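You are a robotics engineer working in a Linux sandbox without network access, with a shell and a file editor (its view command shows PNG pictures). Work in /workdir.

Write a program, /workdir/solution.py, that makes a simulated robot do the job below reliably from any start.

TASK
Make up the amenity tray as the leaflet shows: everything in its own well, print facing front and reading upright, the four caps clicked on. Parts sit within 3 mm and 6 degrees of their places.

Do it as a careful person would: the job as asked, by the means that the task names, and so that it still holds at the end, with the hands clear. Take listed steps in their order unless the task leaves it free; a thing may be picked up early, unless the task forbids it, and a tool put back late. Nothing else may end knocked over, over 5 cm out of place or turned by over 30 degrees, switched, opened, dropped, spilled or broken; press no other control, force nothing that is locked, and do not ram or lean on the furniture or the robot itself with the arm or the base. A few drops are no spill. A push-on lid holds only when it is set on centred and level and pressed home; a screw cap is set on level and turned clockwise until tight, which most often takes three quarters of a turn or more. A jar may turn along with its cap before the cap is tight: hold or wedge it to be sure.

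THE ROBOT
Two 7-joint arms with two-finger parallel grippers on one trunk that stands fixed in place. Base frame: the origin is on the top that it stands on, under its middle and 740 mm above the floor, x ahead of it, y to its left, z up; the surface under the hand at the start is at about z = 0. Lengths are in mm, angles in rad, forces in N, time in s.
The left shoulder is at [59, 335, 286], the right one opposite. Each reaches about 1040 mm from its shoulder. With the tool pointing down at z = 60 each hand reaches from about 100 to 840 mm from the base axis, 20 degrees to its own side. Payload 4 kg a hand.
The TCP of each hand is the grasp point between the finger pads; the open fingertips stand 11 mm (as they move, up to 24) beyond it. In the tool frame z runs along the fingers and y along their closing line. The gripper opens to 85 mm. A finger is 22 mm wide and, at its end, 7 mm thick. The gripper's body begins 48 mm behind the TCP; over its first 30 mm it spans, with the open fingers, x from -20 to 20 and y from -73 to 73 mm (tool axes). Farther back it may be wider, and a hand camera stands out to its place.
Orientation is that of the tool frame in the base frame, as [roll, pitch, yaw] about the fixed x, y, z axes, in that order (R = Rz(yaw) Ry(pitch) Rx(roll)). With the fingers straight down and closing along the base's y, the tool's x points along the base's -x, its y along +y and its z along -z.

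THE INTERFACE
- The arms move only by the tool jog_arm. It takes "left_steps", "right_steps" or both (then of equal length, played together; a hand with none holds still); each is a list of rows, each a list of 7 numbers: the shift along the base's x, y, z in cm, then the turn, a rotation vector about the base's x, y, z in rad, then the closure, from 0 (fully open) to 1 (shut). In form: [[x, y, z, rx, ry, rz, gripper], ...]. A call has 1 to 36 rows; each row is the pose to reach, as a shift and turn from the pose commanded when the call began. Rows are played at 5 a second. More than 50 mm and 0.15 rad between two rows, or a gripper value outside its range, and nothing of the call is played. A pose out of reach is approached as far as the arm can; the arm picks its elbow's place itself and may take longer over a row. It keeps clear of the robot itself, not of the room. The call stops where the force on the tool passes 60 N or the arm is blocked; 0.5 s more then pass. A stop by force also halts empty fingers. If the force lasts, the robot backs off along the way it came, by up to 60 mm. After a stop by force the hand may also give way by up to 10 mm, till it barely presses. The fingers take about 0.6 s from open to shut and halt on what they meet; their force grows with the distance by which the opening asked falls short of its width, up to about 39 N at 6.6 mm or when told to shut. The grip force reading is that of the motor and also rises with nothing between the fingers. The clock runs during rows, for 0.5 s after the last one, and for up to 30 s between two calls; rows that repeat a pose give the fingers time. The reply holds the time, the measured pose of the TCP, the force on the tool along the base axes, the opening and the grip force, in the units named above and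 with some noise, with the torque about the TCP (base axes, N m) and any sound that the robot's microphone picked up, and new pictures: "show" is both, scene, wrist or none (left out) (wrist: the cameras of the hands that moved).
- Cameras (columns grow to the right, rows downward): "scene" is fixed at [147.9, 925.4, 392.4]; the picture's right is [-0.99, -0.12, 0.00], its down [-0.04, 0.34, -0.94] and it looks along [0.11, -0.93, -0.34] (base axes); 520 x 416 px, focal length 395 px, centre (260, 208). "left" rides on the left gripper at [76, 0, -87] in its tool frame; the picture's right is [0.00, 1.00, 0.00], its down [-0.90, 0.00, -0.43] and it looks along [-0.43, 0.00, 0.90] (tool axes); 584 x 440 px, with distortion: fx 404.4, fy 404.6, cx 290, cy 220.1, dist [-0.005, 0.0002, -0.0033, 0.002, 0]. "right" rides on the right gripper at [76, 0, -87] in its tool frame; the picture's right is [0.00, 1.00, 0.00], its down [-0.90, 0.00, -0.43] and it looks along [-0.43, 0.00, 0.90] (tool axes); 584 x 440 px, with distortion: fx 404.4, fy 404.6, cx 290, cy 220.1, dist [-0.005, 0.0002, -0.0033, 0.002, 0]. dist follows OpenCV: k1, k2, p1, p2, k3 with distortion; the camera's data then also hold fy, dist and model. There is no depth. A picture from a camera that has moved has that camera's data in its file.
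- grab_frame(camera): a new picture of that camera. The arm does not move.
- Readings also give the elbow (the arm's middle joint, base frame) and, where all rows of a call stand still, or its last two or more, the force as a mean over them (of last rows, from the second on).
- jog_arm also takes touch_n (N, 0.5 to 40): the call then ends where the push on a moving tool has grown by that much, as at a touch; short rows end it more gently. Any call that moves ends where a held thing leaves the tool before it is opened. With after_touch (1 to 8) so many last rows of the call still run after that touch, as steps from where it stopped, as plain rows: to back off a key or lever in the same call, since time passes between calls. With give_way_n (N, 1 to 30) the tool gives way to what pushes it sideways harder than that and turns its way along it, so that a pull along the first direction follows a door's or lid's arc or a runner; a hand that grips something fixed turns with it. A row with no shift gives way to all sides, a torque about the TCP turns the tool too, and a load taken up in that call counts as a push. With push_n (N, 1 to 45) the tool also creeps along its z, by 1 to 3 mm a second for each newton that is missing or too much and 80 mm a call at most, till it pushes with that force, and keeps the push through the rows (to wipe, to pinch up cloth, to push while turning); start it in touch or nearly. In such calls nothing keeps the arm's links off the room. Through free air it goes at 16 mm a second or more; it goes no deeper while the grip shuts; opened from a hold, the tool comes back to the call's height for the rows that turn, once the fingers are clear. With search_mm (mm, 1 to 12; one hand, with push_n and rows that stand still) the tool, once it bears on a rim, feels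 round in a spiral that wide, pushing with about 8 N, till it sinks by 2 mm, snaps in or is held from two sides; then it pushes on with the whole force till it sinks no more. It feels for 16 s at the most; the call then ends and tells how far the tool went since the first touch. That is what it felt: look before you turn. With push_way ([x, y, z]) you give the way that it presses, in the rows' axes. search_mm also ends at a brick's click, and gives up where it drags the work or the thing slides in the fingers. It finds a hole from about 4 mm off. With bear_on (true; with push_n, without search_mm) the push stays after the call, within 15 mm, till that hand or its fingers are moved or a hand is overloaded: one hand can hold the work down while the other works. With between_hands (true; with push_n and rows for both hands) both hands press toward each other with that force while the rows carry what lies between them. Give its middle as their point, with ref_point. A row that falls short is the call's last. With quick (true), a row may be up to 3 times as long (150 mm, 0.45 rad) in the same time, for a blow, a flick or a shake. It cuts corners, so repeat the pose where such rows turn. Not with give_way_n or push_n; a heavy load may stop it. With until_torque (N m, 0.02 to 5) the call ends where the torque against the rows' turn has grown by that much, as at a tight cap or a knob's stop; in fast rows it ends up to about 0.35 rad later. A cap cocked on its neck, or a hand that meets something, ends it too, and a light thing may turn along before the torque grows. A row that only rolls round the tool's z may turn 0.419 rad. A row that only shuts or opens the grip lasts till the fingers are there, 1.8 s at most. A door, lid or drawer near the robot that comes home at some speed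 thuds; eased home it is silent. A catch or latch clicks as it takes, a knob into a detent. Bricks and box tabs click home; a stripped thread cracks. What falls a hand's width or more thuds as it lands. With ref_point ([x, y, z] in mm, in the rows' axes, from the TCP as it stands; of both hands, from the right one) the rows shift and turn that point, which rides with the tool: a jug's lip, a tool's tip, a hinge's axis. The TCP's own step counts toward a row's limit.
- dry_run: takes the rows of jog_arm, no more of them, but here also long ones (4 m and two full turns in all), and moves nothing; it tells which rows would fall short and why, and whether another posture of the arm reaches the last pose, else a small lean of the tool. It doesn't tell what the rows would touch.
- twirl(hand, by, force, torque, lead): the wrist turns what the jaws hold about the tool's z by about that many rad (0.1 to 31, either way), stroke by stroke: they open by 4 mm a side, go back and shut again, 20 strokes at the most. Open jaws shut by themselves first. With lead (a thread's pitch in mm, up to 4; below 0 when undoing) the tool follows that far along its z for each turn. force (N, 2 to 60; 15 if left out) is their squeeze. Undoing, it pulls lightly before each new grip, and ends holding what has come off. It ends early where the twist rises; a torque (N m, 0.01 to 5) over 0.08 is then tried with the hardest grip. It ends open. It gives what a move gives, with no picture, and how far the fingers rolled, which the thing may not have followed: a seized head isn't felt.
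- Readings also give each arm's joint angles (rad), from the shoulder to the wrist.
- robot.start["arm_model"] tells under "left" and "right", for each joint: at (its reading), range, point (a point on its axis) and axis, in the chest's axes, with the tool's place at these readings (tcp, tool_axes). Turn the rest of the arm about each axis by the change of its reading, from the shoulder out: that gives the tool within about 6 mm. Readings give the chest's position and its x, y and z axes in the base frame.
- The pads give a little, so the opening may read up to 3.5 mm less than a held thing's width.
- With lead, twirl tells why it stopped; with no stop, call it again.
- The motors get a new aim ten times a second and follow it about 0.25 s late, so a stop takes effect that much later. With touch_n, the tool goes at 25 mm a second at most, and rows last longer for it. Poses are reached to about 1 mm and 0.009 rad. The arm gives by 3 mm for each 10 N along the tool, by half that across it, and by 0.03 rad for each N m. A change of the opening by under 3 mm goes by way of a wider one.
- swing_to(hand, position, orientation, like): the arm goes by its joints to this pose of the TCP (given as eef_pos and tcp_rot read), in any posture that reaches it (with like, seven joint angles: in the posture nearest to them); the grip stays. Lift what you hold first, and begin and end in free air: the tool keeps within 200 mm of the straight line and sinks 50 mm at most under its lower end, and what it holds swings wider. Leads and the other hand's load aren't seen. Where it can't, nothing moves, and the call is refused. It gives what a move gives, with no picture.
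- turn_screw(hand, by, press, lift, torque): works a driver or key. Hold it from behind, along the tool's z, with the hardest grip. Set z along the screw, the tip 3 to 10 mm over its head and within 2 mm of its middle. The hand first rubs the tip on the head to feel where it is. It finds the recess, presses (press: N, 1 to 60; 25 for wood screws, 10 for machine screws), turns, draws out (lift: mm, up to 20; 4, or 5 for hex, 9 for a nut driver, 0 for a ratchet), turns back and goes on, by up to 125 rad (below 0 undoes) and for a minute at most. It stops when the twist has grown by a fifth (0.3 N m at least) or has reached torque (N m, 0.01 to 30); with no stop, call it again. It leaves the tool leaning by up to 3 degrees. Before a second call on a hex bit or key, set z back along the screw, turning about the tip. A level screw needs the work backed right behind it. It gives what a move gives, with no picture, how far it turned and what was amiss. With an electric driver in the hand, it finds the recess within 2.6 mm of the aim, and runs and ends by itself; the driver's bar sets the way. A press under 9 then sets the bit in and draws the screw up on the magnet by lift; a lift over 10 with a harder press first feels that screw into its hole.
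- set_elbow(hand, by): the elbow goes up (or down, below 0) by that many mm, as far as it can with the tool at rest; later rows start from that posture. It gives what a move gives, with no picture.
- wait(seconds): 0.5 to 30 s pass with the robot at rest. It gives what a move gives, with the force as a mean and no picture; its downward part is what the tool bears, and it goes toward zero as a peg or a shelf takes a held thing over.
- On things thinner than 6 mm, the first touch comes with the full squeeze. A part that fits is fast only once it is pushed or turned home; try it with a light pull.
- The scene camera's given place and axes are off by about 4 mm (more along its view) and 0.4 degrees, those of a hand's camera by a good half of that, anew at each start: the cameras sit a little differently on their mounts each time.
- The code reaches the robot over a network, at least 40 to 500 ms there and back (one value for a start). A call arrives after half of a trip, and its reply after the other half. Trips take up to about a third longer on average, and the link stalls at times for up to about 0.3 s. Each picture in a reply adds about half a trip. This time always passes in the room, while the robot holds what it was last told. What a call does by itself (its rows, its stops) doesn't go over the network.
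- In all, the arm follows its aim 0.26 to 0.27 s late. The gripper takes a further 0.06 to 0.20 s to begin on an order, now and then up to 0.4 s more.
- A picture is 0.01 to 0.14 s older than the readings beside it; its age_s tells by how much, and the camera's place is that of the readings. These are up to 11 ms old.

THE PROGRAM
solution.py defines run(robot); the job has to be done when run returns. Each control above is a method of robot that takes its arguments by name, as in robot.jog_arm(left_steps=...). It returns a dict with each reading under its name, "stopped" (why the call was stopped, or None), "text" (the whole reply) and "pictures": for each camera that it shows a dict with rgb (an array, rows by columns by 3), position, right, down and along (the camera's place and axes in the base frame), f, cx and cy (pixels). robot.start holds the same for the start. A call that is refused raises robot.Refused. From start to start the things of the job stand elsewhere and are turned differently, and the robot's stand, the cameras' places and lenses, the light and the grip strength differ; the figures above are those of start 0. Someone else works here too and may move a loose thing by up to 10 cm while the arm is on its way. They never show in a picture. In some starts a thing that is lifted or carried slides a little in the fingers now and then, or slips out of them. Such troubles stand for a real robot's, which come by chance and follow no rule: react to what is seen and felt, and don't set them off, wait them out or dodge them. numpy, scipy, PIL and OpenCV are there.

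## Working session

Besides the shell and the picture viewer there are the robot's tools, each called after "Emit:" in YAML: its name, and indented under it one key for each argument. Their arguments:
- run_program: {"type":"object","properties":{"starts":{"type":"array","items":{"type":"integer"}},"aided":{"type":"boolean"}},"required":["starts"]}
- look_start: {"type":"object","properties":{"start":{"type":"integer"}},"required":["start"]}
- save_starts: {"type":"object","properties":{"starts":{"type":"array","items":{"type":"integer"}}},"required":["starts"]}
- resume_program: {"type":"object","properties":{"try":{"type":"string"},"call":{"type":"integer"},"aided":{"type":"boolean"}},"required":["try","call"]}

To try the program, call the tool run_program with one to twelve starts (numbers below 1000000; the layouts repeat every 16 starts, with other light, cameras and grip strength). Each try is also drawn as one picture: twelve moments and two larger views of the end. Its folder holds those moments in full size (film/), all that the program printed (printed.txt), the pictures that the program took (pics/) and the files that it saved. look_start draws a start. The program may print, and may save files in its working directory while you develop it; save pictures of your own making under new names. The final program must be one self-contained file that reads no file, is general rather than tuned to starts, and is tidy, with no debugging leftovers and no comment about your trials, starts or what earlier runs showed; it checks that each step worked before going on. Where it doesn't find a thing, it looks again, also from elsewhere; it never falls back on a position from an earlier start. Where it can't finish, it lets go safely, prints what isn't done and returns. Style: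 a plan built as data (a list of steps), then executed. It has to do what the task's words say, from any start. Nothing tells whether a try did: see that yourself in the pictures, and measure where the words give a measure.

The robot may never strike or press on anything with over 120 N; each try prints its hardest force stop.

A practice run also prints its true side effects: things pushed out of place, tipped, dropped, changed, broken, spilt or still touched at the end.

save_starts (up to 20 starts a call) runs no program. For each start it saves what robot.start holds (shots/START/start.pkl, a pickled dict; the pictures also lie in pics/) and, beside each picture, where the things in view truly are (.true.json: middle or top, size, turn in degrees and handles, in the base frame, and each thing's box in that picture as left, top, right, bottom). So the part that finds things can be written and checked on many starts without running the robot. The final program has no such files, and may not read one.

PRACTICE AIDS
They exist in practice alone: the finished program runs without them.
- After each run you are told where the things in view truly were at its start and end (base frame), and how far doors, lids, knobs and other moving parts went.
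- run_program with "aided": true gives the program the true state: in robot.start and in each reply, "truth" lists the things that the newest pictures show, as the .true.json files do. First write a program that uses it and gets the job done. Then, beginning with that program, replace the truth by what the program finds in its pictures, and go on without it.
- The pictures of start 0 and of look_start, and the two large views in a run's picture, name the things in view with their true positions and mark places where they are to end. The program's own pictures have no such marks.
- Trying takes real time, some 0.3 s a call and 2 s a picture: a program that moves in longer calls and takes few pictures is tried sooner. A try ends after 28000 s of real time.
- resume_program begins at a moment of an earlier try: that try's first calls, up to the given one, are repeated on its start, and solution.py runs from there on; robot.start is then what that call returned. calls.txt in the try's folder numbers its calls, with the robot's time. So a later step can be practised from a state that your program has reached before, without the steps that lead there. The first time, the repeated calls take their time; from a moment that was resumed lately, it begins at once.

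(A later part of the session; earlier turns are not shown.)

View /workdir/v/a.png

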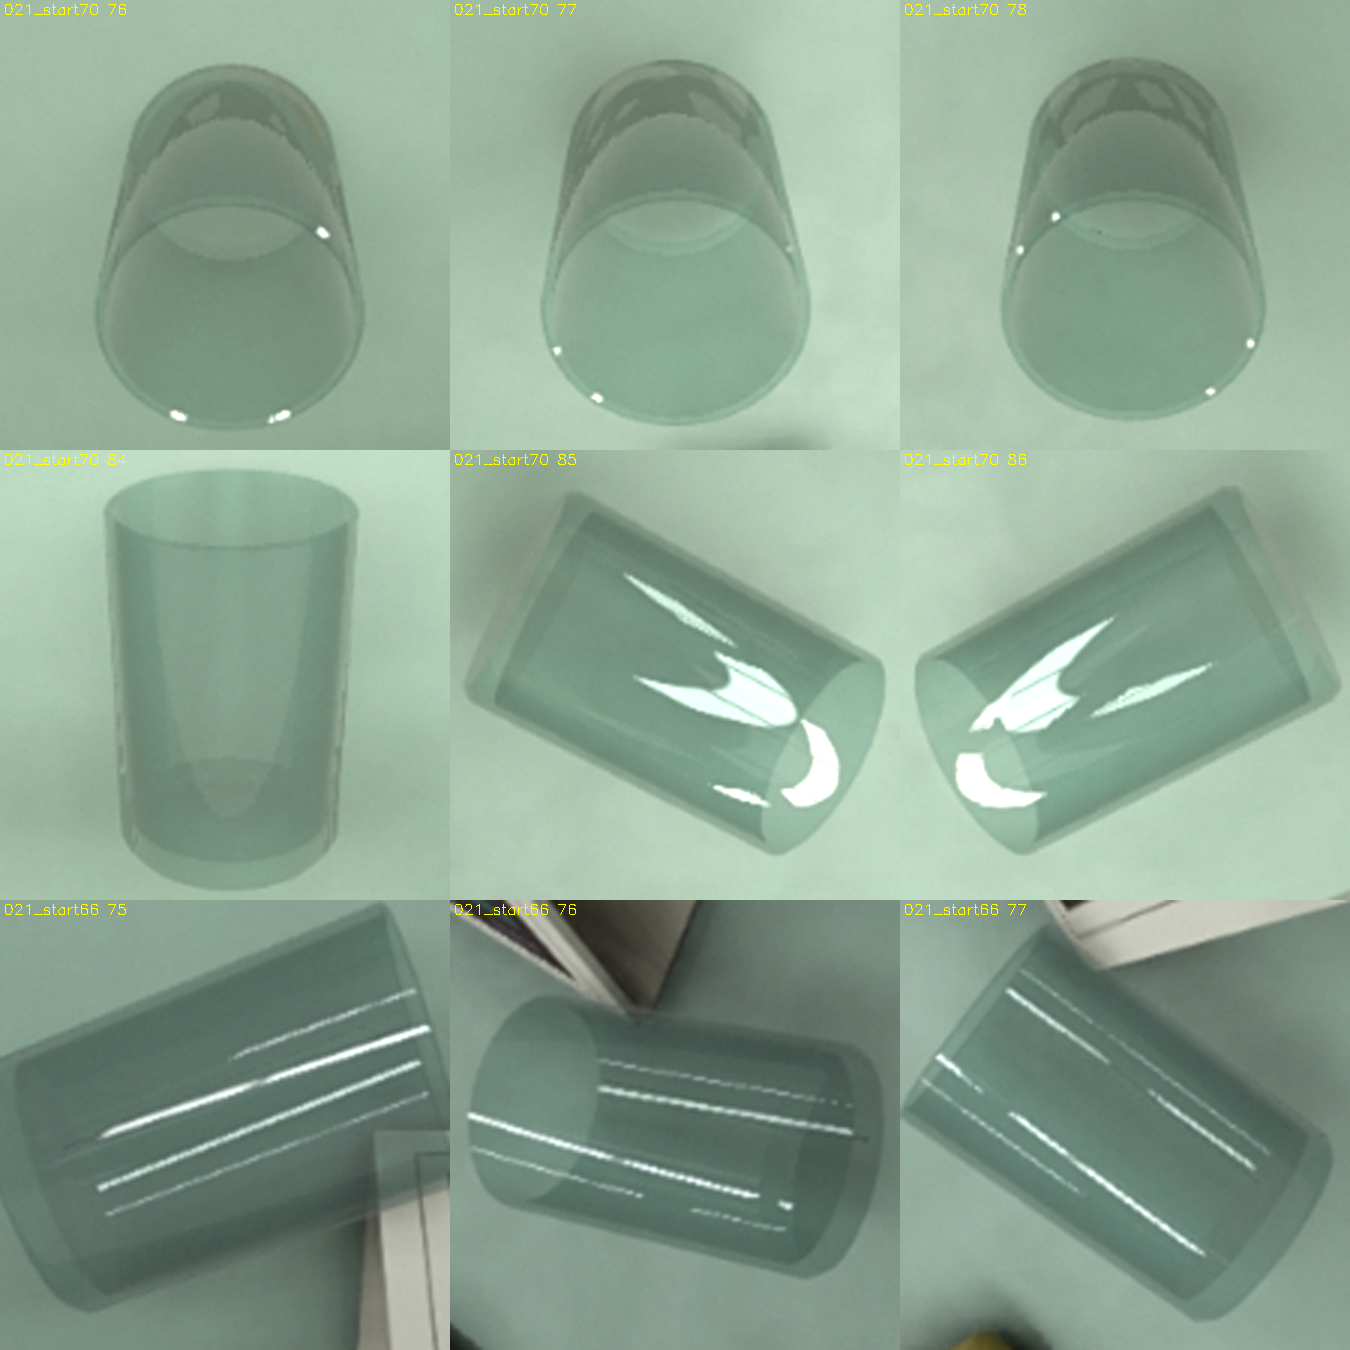

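```bash
cd /workdir && cat mk.sh && wc -l src/*.py && cat src/a_head.py src/b_things.py
```

```text
#!/bin/bash
# mk.sh [dev files...] : build solution.py
cd /workdir; cat src/*.py "$@" > solution.py
  199 src/a_head.py
  250 src/b_things.py
  149 src/c_view.py
  130 src/d_fit.py
  160 src/e_find.py
   54 src/e_print.py
  128 src/e_stray.py
  164 src/f_arm.py
  128 src/g_plan.py
  158 src/h_room.py
  448 src/i_job.py
 1968 total
"""Make up the amenity tray as the leaflet shows.

The hand cameras are calibrated on the tray, the parts are found by colour and
fitted by their edges, and each one is then picked up, measured in the hand, set
into its well and checked. Lengths are in mm, angles in rad, poses are 4 x 4.
"""
import itertools
from contextlib import suppress
from dataclasses import dataclass, field, replace
from functools import cached_property, lru_cache

import cv2
import numpy as np
from scipy import ndimage
from scipy.cluster.vq import kmeans2
from scipy.optimize import least_squares
from scipy.spatial import ConvexHull
from scipy.spatial.transform import Rotation

# ------------------------------------------------------------------ geometry

X, Y, Z = np.eye(3)
DOWN = np.diag([-1.0, 1.0, -1.0, 1.0])


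class Trouble(Exception):
    """A step did not work; the message says what was seen or felt."""


class NoWay(Trouble):
    """A hand cannot get to a pose, and has not set out for it."""


class OutOfReach(Trouble):
    """A part can't be found, or can't be got at."""


def make_pose(axes, place):
    pose = np.eye(4)
    pose[:3, :3], pose[:3, 3] = axes, place
    return pose


def shift(x=0.0, y=0.0, z=0.0):
    return make_pose(np.eye(3), (x, y, z))


def turn(vector):
    return make_pose(cv2.Rodrigues(np.asarray(vector, float))[0], 0.0)


def nudge(six):
    """The pose given by three shifts and a rotation vector."""
    return shift(*six[:3]) @ turn(six[3:])


def standing(x, y, yaw, z=0.0):
    return shift(x, y, z) @ turn(Z * yaw)


def inverse(pose):
    return make_pose(pose[:3, :3].T, -pose[:3, 3] @ pose[:3, :3])


def carry(pose, points):
    """Points of a frame (or of a stack of frames) in the frame above it."""
    return points @ np.swapaxes(pose[..., :3, :3], -1, -2) + (
        pose[:3, 3] if pose.ndim == 2 else pose[..., None, :3, 3])


def turn_vector(pose):
    return Rotation.from_matrix(pose[:3, :3]).as_rotvec()


def angle_between(pose, other):
    return length(turn_vector(pose @ inverse(other)))


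def yaw_of(pose):
    """The turn about the vertical that is left when the lean is taken out."""
    return np.arctan2(pose[1, 0] - pose[0, 1], pose[0, 0] + pose[1, 1])


def lean_of(pose):
    return np.arccos(np.clip(pose[2, 2], -1.0, 1.0))


def wrap(angle):
    return (angle + np.pi) % (2 * np.pi) - np.pi


def length(vectors):
    return np.linalg.norm(vectors, axis=-1)


def unit(vectors):
    return vectors / np.maximum(length(vectors), 1e-9)[..., None]


def compass(count):
    """So many level unit vectors, evenly spread."""
    angles = np.arange(count) * 2 * np.pi / count
    return np.c_[np.cos(angles), np.sin(angles), np.zeros(count)]


@dataclass
class Solid:
    """A box about its middle; its upright edges may be rounded, up to a cylinder."""
    pose: np.ndarray
    half: tuple
    radius: float = 0.0

    def moved(self, pose):
        return replace(self, pose=pose @ self.pose)

    def swollen(self, by):
        return Solid(self.pose, tuple(np.add(self.half, by)), self.radius and self.radius + by)

    def distance(self, points):
        out = np.abs((points - self.pose[:3, 3]) @ self.pose[:3, :3]) - self.half
        a, b, up = out[..., 0] + self.radius, out[..., 1] + self.radius, out[..., 2]
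        side = np.hypot(np.maximum(a, 0), np.maximum(b, 0)) + np.minimum(np.maximum(a, b), 0) - self.radius
        return np.hypot(np.maximum(side, 0), np.maximum(up, 0)) + np.minimum(np.maximum(side, up), 0)


def cylinder(radius, low, high, x=0.0, y=0.0):
    return Solid(shift(x, y, (low + high) / 2), (radius, radius, (high - low) / 2), radius)


def block(width, depth, height):
    return Solid(shift(z=height / 2), (width / 2, depth / 2, height / 2))


def clearance(points, radii, solids, enough=40.0):
    """The narrowest gap between balls and solids, as far as it is under `enough`."""
    flat = points.reshape(-1, 3)
    low, high = flat.min(0), flat.max(0)
    gap = enough
    for solid in solids:
        middle = solid.pose[:3, 3]
        if length(middle - np.clip(middle, low, high)) - length(np.array(solid.half)) - np.max(radii) < gap:
            gap = min(gap, np.min(solid.distance(points) - radii))
    return gap


def outline(x, y, z, width, depth=None, spacing=4.0):
    """Points and tangents round a level rectangle, or round a circle if it has no depth."""
    if depth is None:
        out = compass(int(np.pi * width / spacing))
        return out * width / 2 + (x, y, z), np.cross(Z, out)
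    corners = np.array([(-1, -1, 0), (1, -1, 0), (1, 1, 0), (-1, 1, 0)]) * (width / 2, depth / 2, 0) + (x, y, z)
    return joined(segment(a, b, spacing) for a, b in zip(corners, np.roll(corners, -1, 0)))


def segment(a, b, spacing):
    count = max(int(length(b - a) / spacing) - 1, 1)
    return np.linspace(a, b, count + 2)[1:-1], np.tile(unit(b - a), (count, 1))


def joined(pieces):
    return tuple(np.concatenate(column) for column in zip(*pieces))


# ------------------------------------------------------------------ the hand

FULL_OPENING = 85.0
CAMERA = np.array([76.0, 0.0, -87.0])
PAD = np.array(list(itertools.product(range(-10, 11), [0], np.arange(-25.4, -1))))  # from the middle of its tip


def fingertip(opening):
    """How far the fingertips stand beyond the TCP; they swing on a 57.5 mm link."""
    return np.sqrt(57.5 ** 2 - (opening / 2 - 5.7) ** 2) - 33.2


@lru_cache(maxsize=None)
def hand_balls(opening):
    """The hand as balls in the tool frame: middles and radii."""
    pad, tip = opening / 2, fingertip(opening)
    half = [(x, pad + out, tip - back, 0.0) for x in (-11, -4, 4, 11)
            for out, back in ((0, 0), (7, 0), (0, 12), (0, 24), (13.5, 7), (13.5, 17), (13.5, 28), (13.5, 38))]
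    for x in (-9, 9):
        half += [(x * 1.3, pad + 9, tip - 47, 9), (x, 0, -61, 13), (x, 18, -64, 13), (x, 38, -75, 13)]
        half += [(x, y, z, 9) for y, z in np.linspace((pad + 25, tip - 52), (64, -78), 4)]
    half += [(58, 28, -152, 25)]
    middle = [(83, 0, -100, 27), (-38, 0, -102, 30), (58, 0, -152, 25), (0, 0, -110, 42), (0, 0, -140, 44)]
    middle += [(0, 0, z, 52) for z in range(-175, -330, -35)]
    balls = np.vstack([half, np.array(half) * (1, -1, 1, 1), middle])
    return balls[:, :3], balls[:, 3]


def finger_solids(opening):
    """What the fingers hide from the hand's own camera, in the tool frame."""
    pad, tip = opening / 2, fingertip(opening)
    return [solid for side in (-1, 1) for solid in (
        Solid(shift(0, side * (pad + 7), tip - 19), (12.5, 8.5, 20.5)),
        Solid(shift(0, side * (pad + 17), tip - 58), (21, 19, 21)))]


# ------------------------------------------------------------------ the things

TRAY_TOP, WELL_FLOOR, BLOCK_TOP = 18.0, 6.0, 14.0
LEVELS = (0.0, WELL_FLOOR, TRAY_TOP)
TABLE = Solid(shift(300, 0, -50), (1000, 1500, 50))
LEAFLET_SOLIDS = [Solid(turn(X * -0.524) @ shift(z=153), (216, 6, 159)), block(425, 193, 6).moved(shift(y=96)),
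                  block(425, 20, 170).moved(shift(y=115))]
CARD_BLOCK, CARD_FOOT = block(80, 32, BLOCK_TOP), 3.0
WELLS = [*((x, 58, 31.7) for x in (-170, -124, -78, -32)), (20, 66, 57.3, 3.5), (85, 50, 57.7), (157, 50, 57.7),
         (-100, -12, 171.7, 25.7), (-100, -64, 171.7, 25.7), (55, -42, 57.8, 77.8),
         (150, -18, 53.7, 21.7), (150, -68, 53.7, 21.7)]  # x, y, then diameter or width and depth
TRAY_EDGES = joined(outline(x, y, TRAY_TOP, *size) for x, y, *size in [(0, 0, 400, 190), *WELLS])
CIRCLE = compass(32)
SQUARE = CIRCLE / np.abs(CIRCLE).max(1, keepdims=True)
QUARTER_TURNS = [make_pose(axes, 0.0) for axes in Rotation.create_group("O").as_matrix()]


class Tray(Solid):
    """A slab with the wells sunk into it."""
    GRID = np.dstack([*np.meshgrid(np.arange(-200, 201), np.arange(-95, 96)), np.full((191, 401), 50)])
    FROM_WALL = -np.float32([
        (block(*size, 100) if size[1:] else cylinder(size[0] / 2, 0, 100)).distance(grid - (x, y, 0))
        for grid in [GRID] for x, y, *size in WELLS]).min(0)

    def distance(self, points):
        local = carry(inverse(self.pose), points) + self.half
        return np.maximum(super().distance(points), np.minimum(sample(self.FROM_WALL, local[..., :2]), local[..., 2] - WELL_FLOOR))


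SLAB = block(400, 190, TRAY_TOP)
TRAY = Tray(SLAB.pose, SLAB.half)


class Shape:
    """A surface through level rings (half width, half depth, corner radius, height), kept as its edges."""

    def __init__(self, rings, spacing=3.0):
        wide, deep, radius, _ = np.max(rings, 0)
        arc = np.linspace(0, np.pi / 2, int(radius / 2) + 4 if radius else 1)
        grid = np.array([[(sx * (w - r) + r * np.cos(a), sy * (d - r) + r * np.sin(a), z)
                          for i, (sx, sy) in enumerate(((1, 1), (-1, 1), (-1, -1), (1, -1)))
                          for a in (arc[:-1] if radius == wide else arc) + i * np.pi / 2] for w, d, r, z in rings])
        onward = np.roll(grid, -1, 1)
        sides = unit(np.cross((onward - grid)[:-1], grid[1:] - grid[:-1]))
        faces = np.concatenate([[np.tile(-Z, (grid.shape[1], 1))], sides, [np.tile(Z, (grid.shape[1], 1))]])
        edges = [(grid[i, j], onward[i, j], faces[i + 1, j], faces[i, j]) for i, j in np.ndindex(grid.shape[:2])]
        edges += [(grid[i, j], grid[i + 1, j], sides[i, j - 1], sides[i, j]) for i, j in np.ndindex(sides.shape[:2])]
        self.points, self.tangents, self.left, self.right = joined(
            np.broadcast_arrays(*segment(a, b, spacing), left, right) for a, b, left, right in edges)
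        self.sharp = np.sum(self.left * self.right, 1) < 0.55
        self.vertices = grid.reshape(-1, 3)
        self.size = np.array([2 * wide, 2 * deep, grid[..., 2].max()])
        self.middle = Z * self.size[2] / 2
        self.levers = np.hypot(np.roll(self.size, 1), np.roll(self.size, 2)) / 2  # how far it reaches from each axis
        self.round = radius == wide
        self.flips = [shift(*self.middle) @ flip @ shift(*-self.middle) for flip in QUARTER_TURNS
                      if np.allclose(np.abs(carry(flip, self.size)), self.size, atol=4.1)]  # these hardly change its outline

    @cached_property
    def skin(self):
        """Points spread evenly over its surface, and their normals."""
        hull, chance = ConvexHull(self.vertices), np.random.default_rng(0)
        corners = self.vertices[hull.simplices]
        areas = length(np.cross(corners[:, 1] - corners[:, 0], corners[:, 2] - corners[:, 0]))
        faces = chance.choice(len(areas), 6000, p=areas / areas.sum())
        points = np.einsum("ni,nij->nj", chance.dirichlet((1, 1, 1), len(faces)), corners[faces])
        means, _ = kmeans2(np.c_[points, 5 * hull.equations[faces, :3]], 160, minit="++", seed=0)
        return means[:, :3], unit(means[:, 3:])

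    def foot(self, pose):
        """The height of its lowest point."""
        return carry(pose, self.vertices)[:, 2].min()

    def edges(self, eye):
        """Points and tangents of the edges seen from a place in its frame, and which of them are its outline."""
        left, right = (np.sum(face * (eye - self.points), 1) > 0 for face in (self.left, self.right))
        keep = (left != right) | (self.sharp & left)
        return self.points[keep], (self.tangents * np.where(left, -1, 1)[:, None])[keep], (left != right)[keep]


def turned_shape(*profile):
    return Shape([(radius, radius, radius, height) for radius, height in profile])


def box_shape(width, depth, height):
    return Shape([(width / 2, depth / 2, 0, 0), (width / 2, depth / 2, 0, height)], spacing=min(3, depth / 3))


def pebble_shape(width, depth, height, radius):
    bulges = [(radius * np.sin(a), radius * (1 - np.cos(a))) for a in np.radians([20, 45, 70, 90])]
    rings = [(width / 2 - radius + out, depth / 2 - radius + out, out, z) for out, z in bulges]
    return Shape(rings + [(*ring, height - z) for *ring, z in rings[::-1]])


class Lettering:
    """Lines of print (text, half width, bottom, top) as a grid of spots on a face, flat or bent round a bottle."""
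    GRAIN = 0.5

    def __init__(self, face, lines, radius=1e6):
        _, halves, bottoms, tops = zip(*lines)
        across, up = np.meshgrid(np.arange(-max(halves) - 1, max(halves) + 1.1, self.GRAIN),
                                 np.arange(min(bottoms) - 2.5, max(tops) + 2.1, self.GRAIN))
        ink = np.zeros(across.shape)
        for text, half, bottom, top in lines:
            sheet = cv2.putText(np.zeros((200, 1000), np.uint8), text, (50, 130), cv2.FONT_HERSHEY_SIMPLEX, 3, 1, 12)
            left, upper, wide, high = cv2.boundingRect(sheet)
            ink += ndimage.map_coordinates(ndimage.gaussian_filter(sheet * (0.6 if text == "-" else 1.0), 3), (
                upper + (top - up) / (top - bottom) * high, left + (across + half) / (2 * half) * wide), order=1)
        self.ink = self.detail(ndimage.gaussian_filter(ink, 1))
        normals = np.dstack([np.sin(across / radius), 0 * up, np.cos(across / radius)])
        self.spots = carry(face, (normals - Z) * radius + up[..., None] * Y)
        self.normals = normals @ face[:3, :3].T
        self.face = face @ shift(y=up.mean())

    @staticmethod
    def detail(grid):
        """What is left of the grid's values without grain and shading."""
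        grid = ndimage.gaussian_filter(grid, 1)
        return grid - ndimage.gaussian_filter1d(grid, 6, axis=0)


def front_face(depth):
    return shift(y=-depth / 2) @ turn(X * np.pi / 2)


@dataclass(eq=False)
class Kind:
    """What parts of one sort share. Their frame has its origin under the middle, the print facing -y."""
    shape: Shape
    solids: list
    sure: tuple  # a sighting needs these shares of the outline and of the colour
    pinches: list  # closing direction, width, reluctance
    heights: tuple  # where it may be pinched, best first
    bite: float  # how far the fingertips go past that point
    lettering: Lettering = None
    turns: int = 1  # in how many turns it fits its place
    sink: float = TRAY_TOP - WELL_FLOOR  # how deep it goes into or over what takes it
    aside: float = 0.0  # the pinch is so far off the middle, to keep one end in the camera's view
    hollow: tuple = None  # spots just outside its hollow and just inside, the end they are seen from, their contrast
    squeeze: float = 12.0  # the opening asked falls so far short of its width; cartons bear little

    @cached_property
    def grasps(self):
        """Ways to hold it: reluctance, width, and the tool's pose in its frame."""
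        grasps = []
        for (across, width, cost), (rank, height), angle in itertools.product(
                self.pinches, enumerate(self.heights), np.radians(range(0, 360, 10))):
            along = carry(turn(across * angle), Y if across[2] else -Z)
            point = self.shape.middle if across[2] else Z * height + np.cross(Z, across) * self.aside
            tool = make_pose(np.c_[np.cross(across, along), across, along], point + along * (self.bite - fingertip(width)))
            points, radii = hand_balls(width)
            if clearance(carry(tool, points[radii > 0]), radii[radii > 0], self.solids) > 1:
                grasps.append((cost + rank, width, tool))
        return grasps

    @cached_property
    def rests(self):
        """Ways to rest on a level, with its middle over the origin, and how many holds each is from upright."""
        rests = []
        for way in (0 * Z, X, -X, Y, -Y, 2 * X):
            pose = turn(way * np.pi / 2) @ shift(*-self.shape.middle)
            direct = any(np.allclose(way, across) for across, _, _ in self.pinches)
            rests.append((int(way.any()) * (2 - direct), shift(z=-self.shape.foot(pose)) @ pose))
        return rests


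def both_ways(*pinches):
    return [(sign * across, width, cost) for across, width, cost in pinches for sign in (1, -1)]


BOTTLE = Kind(
    turned_shape((15, 0), (15, 54), (7, 72)), [cylinder(15, 0, 57), cylinder(8, 57, 72)], sure=(0.7, 0.3),
    pinches=[(way, 30, 1 + way[0]) for way in compass(24)], heights=(40, 47), bite=10,
    lettering=Lettering(turn(Z * -0.03) @ front_face(30), radius=15, lines=[
        ("Bramelune", 12.8, 41, 45), ("-", 7.5, 38.4, 39), ("-", 16, 31, 35.5), ("35 ml", 9.3, 23, 28.5)]))
CAP = Kind(
    turned_shape((11.4, 0), (11.4, 15)), [cylinder(11.5, 0, 15)], sure=(0.9, 0.55),
    pinches=both_ways((X, 23, 0)), heights=(6.5, 9.5), bite=4, turns=24, sink=10, squeeze=23,
    hollow=(9.3 * CIRCLE, 6.6 * CIRCLE, -1, 0.25))
CARD = Kind(
    box_shape(56, 3, 70), [block(56, 3, 70)], sure=(0.55, 0.2),
    pinches=both_ways((Y, 3, 0), (X, 56, 6)), heights=(50, 60, 35, 15), bite=10,
    lettering=Lettering(front_face(3), [("Bramelune", 19.5, 53.5, 59.5), ("-", 11, 46.3, 47.3), ("WELCOME", 24, 30.5, 37.5)]))
GLASS = Kind(
    turned_shape((27, 0), (28, 85)), [cylinder(28, 0, 85)], sure=(0.88, 0.7),
    pinches=both_ways((X, 56, 0)), heights=(68, 76, 55), bite=12, turns=24, hollow=(24 * CIRCLE + 5 * Z, 24 * CIRCLE + 13 * Z, 0, 0.08))
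KIT = Kind(
    box_shape(170, 24, 26), [block(170, 24, 26)], sure=(0.5, 0.5),
    pinches=both_ways((Y, 24, 0), (Z, 26, 0)), heights=(17.5,), bite=3, aside=15, squeeze=4.5,
    lettering=Lettering(shift(z=26), [("DENTAL KIT", 40, -5, 5)]))
DISH = Kind(
    Shape([(28, 38, 6, 0), (28, 38, 6, 25.7)]), [block(56, 76, 26)], sure=(0.5, 0.75),
    pinches=both_ways((X, 56, 0), (Y, 76, 4)), heights=(17.5,), bite=3, turns=2,
    hollow=(SQUARE * (25.5, 35.5, 0) + 25 * Z, SQUARE * (21.5, 31.5, 0) + 25 * Z, 1, 0.3))
SOAP = Kind(
    pebble_shape(42, 62, 22, 5.4), [block(42, 62, 22)], sure=(0.55, 0.8),
    pinches=both_ways((X, 42, 0), (Y, 62, 1)), heights=(14.5, 17, 20), bite=3, turns=2, sink=10)
BOX = Kind(
    box_shape(52, 20, 56), [block(52, 20, 56)], sure=(0.62, 0.5),
    pinches=both_ways((Y, 20, 0), (X, 52, 1.5)), heights=(40, 46, 51), bite=8, squeeze=4.5,
    lettering=Lettering(front_face(20), [
        ("Bramelune", 18, 42.5, 48), ("-", 10.5, 36.3, 37.3), ("-", 22, 23, 30.5), ("-", 16, 8, 18)]))


@dataclass(eq=False)
class Part:
    """A step of the plan, and what is known of its part so far."""
    name: str
    kind: Kind
    colour: str
    place: np.ndarray  # its pose on the tray
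    rests_on: str = "tray"
    pose: np.ndarray = None
    last_place: np.ndarray = None
    in_view: bool = False
    oriented: bool = False  # it is known which way its print faces and reads
    has_fallen: bool = False
    inspected: bool = False  # it is known how it has come to lie
    placed: bool = False
    failed_holds: list = field(default_factory=list)
    stages_used: list = field(default_factory=list)

    @property
    def middle(self):
        return carry(self.pose, self.kind.shape.middle)

    @property
    def solids(self):
        return [] if self.pose is None else [solid.moved(self.pose) for solid in self.kind.solids]


def make_plan():
    """The leaflet's steps in their order."""
    bottles = [("shampoo", "orange", -170), ("conditioner", "cream", -124),
               ("bath gel", "green", -78), ("body lotion", "pink", -32)]
    return [
        *(Part(name, BOTTLE, colour, shift(x, 58, WELL_FLOOR)) for name, colour, x in bottles),
        *(Part(f"cap of the {name}", CAP, "black", shift(x, 58, WELL_FLOOR + 62), name) for name, _, x in bottles),
        Part("welcome card", CARD, "red", shift(20, 66, WELL_FLOOR)),
        Part("left glass", GLASS, "table", shift(85, 50, WELL_FLOOR)),
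        Part("right glass", GLASS, "table", shift(157, 50, WELL_FLOOR)),
        Part("blue dental kit", KIT, "blue", shift(-100, -12, WELL_FLOOR)),
        Part("white dental kit", KIT, "white", shift(-100, -64, WELL_FLOOR)),
        Part("soap dish", DISH, "white", shift(55, -42, WELL_FLOOR)),
        Part("yellow soap", SOAP, "yellow", shift(55, -42, WELL_FLOOR + 16), "soap dish"),
        Part("shower cap box", BOX, "teal", shift(150, -18, WELL_FLOOR)),
        Part("cotton pads box", BOX, "purple", shift(150, -68, WELL_FLOOR)),
    ]
```

```bash
cd /workdir && cat src/i_job.py
```

```text
# ------------------------------------------------------------------ the job

# Where the left hand looks to see its half of the table (x, y, heading, slant); the right one mirrors it.
SURVEY = [(480, 130, 0.0, 0.2), (500, 520, 0.7, 0.2), (320, 440, 1.6, 0.1), (130, 600, 2.8, 0.25), (150, 140, 3.3, 0.3)]
# Looks at the tray that tell how the camera sits on the hand: heading, place along the tray, distance.
CALIBRATION = [(3.9, 0, 340), (3.0, -60, 240), (1.6, 60, 240), (0.6, -60, 330)]
HEADINGS = (0.0, 2.1, -2.1)
PATIENCE = 16  # attempts at one step


class Job:
    """Carries out the plan, step by step, with one arm at work and the other one parked."""

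    def __init__(self, robot, plan):
        self.plan, self.room = plan, Room(plan)
        self.arms = [Arm(robot, side) for side in SHOULDERS]
        self.view = None
        self.held = None  # the pose of the part in the hand, in the tool frame

    # -------------------------------------------------------------- moving

    def routes(self, arm, start, goal, part=None):
        load = () if part is None else carry(self.held, part.kind.shape.points[::5])
        return clear_routes(arm, start, goal, [TABLE, *self.room.solids(part)], load)

    def has_route(self, arm, start, goal, part=None):
        return next(self.routes(arm, start, goal, part), None) is not None

    def travel(self, arm, goal, look=False, onward=()):
        """Take a hand to a pose by a clear route, such that it can go on from there to the onward poses."""
        def route():
            routes = itertools.islice(self.routes(arm, arm.aim, goal, self.room.in_hand), 0, 15, 3)
            return next((list(poses) for poses in routes if arm.could_follow(poses, onward)), None)

        poses = arm is self.arm and (goal is arm.rest or arm.twist < 2.0) and route()
        if not poses and goal is not arm.rest:
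            self.park()
            self.arm = arm
            self.room.hand_over(arm)
            poses = route()
        if not poses:
            raise NoWay(f"the {arm.side} hand has no clear way")
        stopped = arm.follow([*poses, goal, goal], show="wrist") if look else arm.follow(poses)
        if stopped:
            raise Trouble(stopped)
        if look:
            self.view = View(arm)
        return self.view

    def park(self):
        arm = self.arm
        try:
            self.travel(arm, arm.rest)
        except NoWay:
            arm.line(shift(z=max(arm.rest[2, 3] - arm.aim[2, 3], 0)) @ arm.aim)
        if arm.twist > 0.8 or length((arm.aim - arm.rest)[:3, 3]) > 20:
            arm.unwind()

    # -------------------------------------------------------------- looking

    def picture(self, rows=1):
        self.arm.follow([self.arm.aim] * rows, show="wrist")
        self.view = View(self.arm)
        return self.view

    def look_from(self, point, stances, suits):
        """Look at a point from the first of these tool poses that is free and whose eye suits."""
        solids = [TABLE, *self.room.solids()]
        points, radii = hand_balls(FULL_OPENING)
        ways = ((arm, pose) for pose in stances for arm in sorted(self.arms, key=lambda arm: arm is not self.arm)
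                if arm.outward * point[1] > -250 and arm.reaches(pose) and suits(carry(pose, CAMERA))
                and clearance(carry(pose, points), radii, solids) > 20 and self.has_route(arm, arm.rest, pose))
        for arm, pose in itertools.islice(ways, 6):
            with suppress(NoWay):
                self.room.sight_parts(self.travel(arm, pose, look=True))
                return True
        return False

    def look_at(self, point, heading, distance):
        """Look at a point from above and a little from one side, if a hand can."""
        stances = (looking_at(point, heading + aside, slant, distance + more, roll)
                   for slant, more, aside, roll in itertools.product(
                       (0.45, 0.25, 0.05), (0, 90), (0, 0.5, -0.5), (0, 1.5, -1.5, np.pi)))
        return self.look_from(point, stances, lambda eye: in_sight(eye, point[None], self.room.fixtures).all())

    def can_read(self, part, eye):
        spots = carry(part.pose, part.kind.lettering.spots[::6, ::6])
        return faces_eye(part, part.pose, eye) and in_sight(eye, spots, self.room.solids(part)).mean() > 0.65

    def look_at_print(self, part, off_front=0.0):
        face = part.pose @ part.kind.lettering.face
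        front = np.arctan2(face[1, 1] - 3 * face[1, 2], face[0, 1] - 3 * face[0, 2]) + off_front
        stances = (looking_at(face[:3, 3], front + aside, slant, distance, roll)
                   for aside, roll, slant, distance in itertools.product(
                       (0, 0.35, -0.35, 0.8, -0.8, 2.2, -2.2), (0, 1.2, -1.2, np.pi), (0.7, 0.55, 0.42), (250, 310, 380)))
        return self.look_from(part.middle, stances, lambda eye: self.can_read(part, eye))

    def survey_views(self, distance=510):
        for arm, (x, y, heading, slant) in itertools.product(self.arms, SURVEY):
            with suppress(Trouble):
                yield self.travel(arm, looking_at((x, y * arm.outward, 0), heading * arm.outward, slant, distance), look=True)

    def survey(self):
        """Look over the whole table, calibrate both cameras on the tray, and find the parts."""
        for self.arm in self.arms:
            self.arm.line(shift(z=max(370 - self.arm.aim[2, 3], 0)) @ self.arm.aim)
            self.park()
        for distance in (510, 560, 470):
            views = list(self.survey_views(distance))
            for arm in self.arms:
                arm.colour_cast = colour_cast([view for view in views if view.arm is arm])
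            if self.room.map_out(views) and all(self.calibrate(arm) for arm in self.arms[::-1]):
                for view in views:
                    self.room.sight_parts(view)
                return
        raise Trouble("the tray and the leaflet were not both found")

    def calibrate(self, arm):
        views = []
        for heading, along, distance in CALIBRATION:
            point = carry(self.room.tray, np.array([along * arm.outward, 0, TRAY_TOP]))
            stances = (looking_at(point + Y * arm.outward * nearer, heading * arm.outward, 0.36, distance)
                       for nearer in range(0, 200, 40))
            with suppress(Trouble, StopIteration):
                views.append(self.travel(arm, next(filter(arm.reaches, stances)), look=True))
        return len(views) > 1 and self.room.sight_tray(views, calibrate=True) > 0.6

    def search(self, part):
        """Look for a part from above where it was last seen, then all over the table; it may have fallen over."""
        room, tried, last = self.room, [], part.last_place
        near_by = (self.view for heading in HEADINGS if last is not None and self.look_at(last, heading, 400))
        for view in itertools.chain(near_by, self.survey_views()):
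            room.sight_parts(view)
            if part.in_view and not part.has_fallen:
                return
            spots = [] if last is None else sorted(Evidence(view, part, room).spots(part), key=lambda spot: length(spot - last))
            for spot in ([part.middle] if part.in_view else []) + spots[:3]:
                if all(length(spot - other) > 35 for other in tried):
                    tried.append(spot)
                    if self.inspect(part, spot):
                        return
        if not self.inspect(part, carry(room.goal(part), part.kind.shape.middle)):
            raise OutOfReach("it is nowhere to be seen")

    def inspect(self, part, spot):
        """Look at a spot from three sides. Tells whether the part is there, in whatever attitude."""
        views = [self.view for heading in HEADINGS if self.look_at(spot, heading, 290)]
        pose = find_tumbled(views, part, spot, self.room) if len(views) > 1 else None
        if pose is not None:
            part.has_fallen = part.inspected = part.in_view = True
            part.pose, part.oriented = pose, False
            part.last_place = part.middle
        return pose is not None

    def read(self, part):
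        """Find out which way the print faces, going round the part if need be."""
        doubts, hidden, best, best_mark = lookalikes(part, (0, 120, 240, 60, 180, 300)), [], None, LEGIBLE
        for _ in range(9):
            if not doubts or best_mark > 1.25 * LEGIBLE:
                break
            part.pose = turned_like(part, part.pose, doubts[0])
            doubts = [pose for pose in doubts if print_normal(part, pose) @ print_normal(part, part.pose) < 0.9]
            if not self.look_at_print(part):
                hidden.append(part.pose)
                continue
            if part.pose is None:
                raise Trouble("it is no longer where it was")
            pose, mark = read_print(self.view, part, self.room.solids(part))
            is_head_on = faces_eye(part, pose, self.view.eye)
            if is_head_on and mark > best_mark:
                best, best_mark = pose, mark
            elif not is_head_on and mark > 0.7 * LEGIBLE:
                doubts.insert(0, pose)
        if best is not None:
            part.pose, part.oriented = best, True
        elif hidden:
            part.pose = turned_like(part, part.pose, hidden[0])
            part.oriented = not part.kind.shape.round and lean_of(part.pose) < 0.8

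    def search_tray(self):
        """Look at the tray from high up, and follow it if it has been moved."""
        room = self.room
        if self.look_at(room.tray[:3, 3], 0.0, 480) and room.sight_tray([self.view]) < 0.65:
            room.sight_tray([self.view], find_tray([self.view])[0])

    # -------------------------------------------------------------- handling

    def plan_hold(self, part):
        """A hold that takes the part to its goal or, failing that, to where it can be taken anew."""
        room, goal = self.room, self.room.goal(part)
        direct = [(0, goal)] if part.oriented or not part.kind.lettering else []
        for style in PICK_STYLES if len(part.failed_holds) < 5 else ():
            hold = choose_hold(self.arms, part, direct + room.stages(part), *style, *room.surroundings(part))
            if hold:
                return hold, hold.target is goal
        part.failed_holds.clear()
        was_moved = self.drag(part)
        part.pose, part.has_fallen = None, True
        raise Trouble("it was drawn aside for a hold") if was_moved else OutOfReach("no hand can get at it")

    def drag(self, part):
        """Draw the part toward open ground, with the shut fingers pressed lightly on top of it, if a hand can."""
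        solids, ground = self.room.surroundings(part)
        skin, upward = carry(part.pose, part.kind.shape.skin[0]), part.kind.shape.skin[1] @ part.pose[2, :3]
        tops = sorted(skin[upward > upward.max() - 0.03], key=lambda top: top[2] + 0.15 * length(top - part.middle))

        def freedom(way):
            return sum(clearance(skin + way * t, 0, [solid], 30.0) for solid in solids + ground[1:] for t in (0.3, 0.6, 1))

        def cost(arm, tool, way):
            return sum(stance_cost(arm, shift(*way * t + 4 * Z) @ tool, 0, solids, ground) for t in (0, 1))

        tools = [turn(Z * yaw) @ turn(Y * lean) @ DOWN @ shift(z=-fingertip(0))
                 for yaw in np.radians(range(0, 360, 45)) for lean in (0, 0.35, -0.35)]
        ways = [way for way in DRAG * compass(12) if self.room.on_table(part.middle + way, 60)]
        for way, top in itertools.product(sorted(ways, key=freedom, reverse=True)[:4], tops[:24:4]):
            arm, tool = min(itertools.product(self.arms, shift(*top) @ tools), key=lambda pair: cost(*pair, way))
            if cost(arm, tool, way) < np.inf:
                self.travel(arm, tool @ shift(z=-STANDOFF), onward=[tool])
                arm.grip(0)
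                arm.line(tool @ shift(z=5), touch_n=2)
                arm.line(shift(*way) @ arm.aim, step=3, push_n=4, push_way=[0, 0, -1])
                part.last_place = part.middle + way
                return True
        return False

    def pick(self, part, hold):
        """Take hold of the part, once the pictures show that it is still there, and lift it."""
        room, arm, kind = self.room, hold.arm, part.kind
        planned, was_read, tool = part.pose, part.oriented, part.pose @ hold.first
        self.held = inverse(hold.last)
        if not (self.has_route(arm, arm.rest, tool @ shift(z=-STANDOFF))
                and self.has_route(arm, shift(z=LIFT) @ tool, shift(z=LIFT) @ hold.target @ hold.last, part)):
            raise NoWay(f"the {arm.side} hand would have no clear way with it")
        room.sight_parts(self.travel(arm, tool @ shift(z=-STANDOFF), look=True, onward=[tool]))
        if not part.in_view or distance_between(part, part.pose, planned) > 10 or part.oriented != was_read:
            raise Trouble("it is no longer where it was")
        tool = part.pose @ hold.first
        if stance_cost(arm, tool, hold.opening, *room.surroundings(part)) == np.inf:
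            raise Trouble("something is in the way")
        arm.opening = hold.opening
        arm.follow([tool @ shift(z=-STANDOFF)] * 2)
        if arm.line(tool, touch_n=5) and length((arm.pose - tool)[:3, 3]) > 3:
            raise Trouble("the fingers did not get to it")
        arm.settle(tool, Z[None] * fingertip(hold.width), 0.7)
        if fit_resting(self.picture(), part, part.pose, room.solids(part), 1.5)[1] < 0.3:
            raise Trouble("it is not between the fingers")
        pads = carry(tool, PAD + Z * fingertip(hold.width))
        if carry(part.pose, kind.shape.vertices)[:, 2].max() - pads[:, 2].min() < 2.5:  # little of it stands out
            arm.grip(hold.width + 5)
            arm.sink(4, 3, touch_n=2)
        off = inverse(arm.pose) @ tool
        arm.grip(hold.width - kind.squeeze)
        if not arm.grips_something or abs(arm.read("width") - hold.width + 0.5) > 3:
            raise Trouble(f"the fingers closed to {arm.read('width')} mm")
        self.held = nudge([off[0, 3], 0, off[2, 3], 0, turn_vector(off)[1], 0]) @ self.held
        room.in_hand = part
        stopped = arm.line(shift(z=LIFT) @ arm.aim, step=10)
        if stopped:
            raise Trouble(stopped)

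    def measure_load(self, part):
        """See how the part now sits in the fingers."""
        view = self.view
        across = view.tool[:3, 1]
        pinch = standing(0, 0, np.arctan2(-across[0], across[1]))
        pinch[:3, 3] = carry(view.tool, Z * (fingertip(view.opening) - part.kind.bite))
        pose, support = fit_part([view], part, view.tool @ self.held, pinch, (0.6, 0.4, 3, 0.003, 0.03, 0.004), [])
        self.held = inverse(view.tool) @ pose

    def set_down(self, part, stage=None):
        """Carry the part over its goal or a stage, lower it till it sits, and let go."""
        arm, room = self.arm, self.room

        def goal(up=0.0):
            return shift(z=up) @ (room.goal(part) if stage is None else stage) @ inverse(self.held)

        for tries in range(4):
            self.travel(arm, goal(LIFT), look=True, onward=[goal()])
            self.confirm_load()
            if stage is None or part.kind is not CARD:  # the hold itself tells best how to balance the card on its edge
                self.measure_load(part)
            part.pose = arm.pose @ self.held
            if stage is None and room.sight_tray([self.view]) < 0.3:
                raise Trouble("the tray is not where it was")
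            if self.lower(part, goal(), tries, click=part.kind is CAP and stage is None):
                part.pose = goal() @ self.held
                part.last_place = part.middle
                return self.let_go()
            height = (arm.aim - goal())[2, 3]
            arm.line(shift(z=LIFT - min(height, part.kind.sink)) @ arm.aim, step=10)
            if tries and height > part.kind.sink + 4:
                raise Trouble("it has slid in the fingers, or something is in its place")
        raise Trouble("it does not go in")

    def confirm_load(self):
        if not self.arm.grips_something:
            raise Trouble("it has left the fingers")

    def lower(self, part, goal, tries, click):
        """Go down to the first touch, feel for the way in if it bears on a rim, and click a cap on."""
        arm, depth = self.arm, part.kind.sink

        def height():
            return (arm.pose @ self.held - goal @ self.held)[2, 3]

        corners = carry(self.held, part.kind.shape.vertices)
        levels = carry(goal, corners)[:, 2]
        arm.heard = ""
        arm.line(shift(z=depth + 6) @ goal)
        arm.settle(shift(z=depth + 6) @ goal, corners[levels < levels.min() + 1], 0.45)
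        arm.sink(depth + 12, 6, touch_n=2.5)
        if levels.min() < 1:  # the table has no rims
            return True
        allowance = max((0.3 if tries < 2 else 0.7) * depth, height() - 0.8 * depth)  # it may have slid unseen
        if height() > 0.25 * depth:
            self.confirm_load()
            arm.sink(0, 3, search_mm=3 + tries)  # a harder push would tip the part in the fingers
            if part.kind is BOTTLE and height() < allowance:
                arm.line(arm.pose @ self.held @ turn(Z * yaw_of(goal @ inverse(arm.pose))) @ inverse(self.held))
        for push in (10, 15, 22, 32, 45):
            self.confirm_load()
            if click and height() < allowance + 2 and not self.has_clicked:
                arm.sink(2 * push, push)
        if click:
            arm.sink(2, 1)  # fingers that open under load would lever the cap off again
        return self.has_clicked if click and tries < 3 else height() < allowance

    @property
    def has_clicked(self):
        return self.arm.heard.rfind("snap") > self.arm.heard.rfind("pop")

    def let_go(self):
        """Open the fingers a little, draw them back, and look."""
        arm = self.arm
        arm.grip(arm.read("width") + RELEASE_PLAY)
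        self.room.in_hand = None
        arm.line(arm.aim @ shift(z=-STANDOFF), step=25)
        arm.opening = FULL_OPENING
        self.picture(rows=3)

    def check(self, part):
        """See that the part sits in its place, with its print to the front; where in doubt, look again."""
        room, twists, seen = self.room, [], None
        degrees_allowed = 4.8 if part.placed else 3.3
        part.placed = True
        for look in range(4):
            part.pose = room.goal(part)
            if look and not (part.kind.lettering and self.look_at_print(part, (0.0, 0.15, -0.15)[look - 1])):
                self.look_at(part.middle, 2.1 * look, 270)
            view, others = self.view, room.obstacles(part, *room.mates(part))
            legible = part.kind.lettering and self.can_read(part, view.eye)
            if share_in_view(view, part, part.pose, others) < 0.6 or part.kind.lettering and not (legible or look):
                continue
            room.sight_tray([view])
            goal = part.pose
            is_covered = part.kind is DISH and any(room.mates(part))
            part.pose, mark = sighting(view, part, goal, others if part.kind is CAP else room.solids(part), 1.0, is_covered)
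            if mark < 0.7 or length((part.pose - goal)[:3, 3]) > 3.3:
                continue
            if not legible:
                return
            pose, mark = read_print(view, part, room.solids(part))
            if mark > LEGIBLE:
                twists.append(turn_vector(inverse(goal) @ pose))
                seen = part.pose = make_pose((goal @ turn(np.median(twists, 0)))[:3, :3], pose[:3, 3])
                if np.degrees(angle_between(seen, goal)) < degrees_allowed - 0.7 * (len(twists) == 1):
                    return
        part.placed = part.in_view = False
        part.pose, part.oriented = seen, seen is not None
        raise Trouble("it does not sit in its place" if seen is None else "its print is not to the front")

    def recover(self, part):
        """After a trouble, set down what is still held, and get the hand open and clear."""
        room, arm = self.room, self.arm
        if room.in_hand and arm.grips_something:
            part.pose = arm.pose @ self.held
            opening, surroundings = round(arm.read("width")) + RELEASE_PLAY, room.surroundings(part)
            stages = [(cost + stance_cost(arm, stage @ inverse(self.held), opening, *surroundings), stage)
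                      for cost, stage in room.stages(part)]
            for cost, stage in sorted(stages, key=lambda pair: pair[0])[:24:4]:
                with suppress(Trouble):
                    if cost < np.inf and room.in_hand and arm.grips_something:
                        self.set_down(part, stage)
                        self.search_tray()
        if room.in_hand:
            part.pose = arm.pose @ self.held
            if arm.grips_something:
                arm.line(shift(z=-part.kind.shape.foot(part.pose) - 4) @ arm.aim, step=12, touch_n=3)
            part.last_place, part.pose, part.has_fallen = part.middle * (1, 1, 0) + 15 * Z, None, True
        if self.arm.opening < FULL_OPENING:
            self.let_go()

    # -------------------------------------------------------------- the plan

    def attempt(self, part):
        """Find the part and bring it to its place, or at least to where it is easier to take."""
        if part.pose is None or part.failed_holds and not part.in_view or part.has_fallen and not part.inspected:
            self.search(part)
        if part.kind.lettering and not part.oriented and not (part.kind.shape.round and lean_of(part.pose) > 0.3):
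            self.read(part)
        hold, to_goal = self.plan_hold(part)
        part.failed_holds.append(hold)
        self.pick(part, hold)
        self.set_down(part, None if to_goal else hold.target)
        part.failed_holds.clear()
        if "pop" in self.arm.heard and part.kind is CAP and not self.has_clicked:
            raise Trouble("it has popped off again")
        if to_goal:
            self.check(part)
        else:
            part.inspected = not part.kind.hollow
            part.stages_used.append(hold.target)
            self.room.sight_parts(self.view)

    def do(self, part):
        """One step of the plan, tried till its check holds; a step that is done already is only checked."""
        patience = PATIENCE
        while patience > 0:
            patience -= 1
            try:
                self.check(part) if part.placed else self.attempt(part)
            except Trouble as trouble:
                print(f"{part.name}: {trouble}")
                patience -= 5 * isinstance(trouble, OutOfReach)
                part.inspected = False
                self.recover(part)
            if part.placed:
                return

    def run(self):
        """Go through the plan twice: to do each step, and to see that it still holds."""
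        self.survey()
        for part in self.plan * 2:
            if part.rests_on == "tray" or self.room.named(part.rests_on).placed:
                self.do(part)
        self.park()


def run(robot):
    plan = make_plan()
    try:
        Job(robot, plan).run()
    except Trouble as trouble:
        print(f"Stopped: {trouble}")
    undone = [part.name for part in plan if not part.placed]
    print(f"Not done: {', '.join(undone)}." if undone else "The tray is made up.")
```

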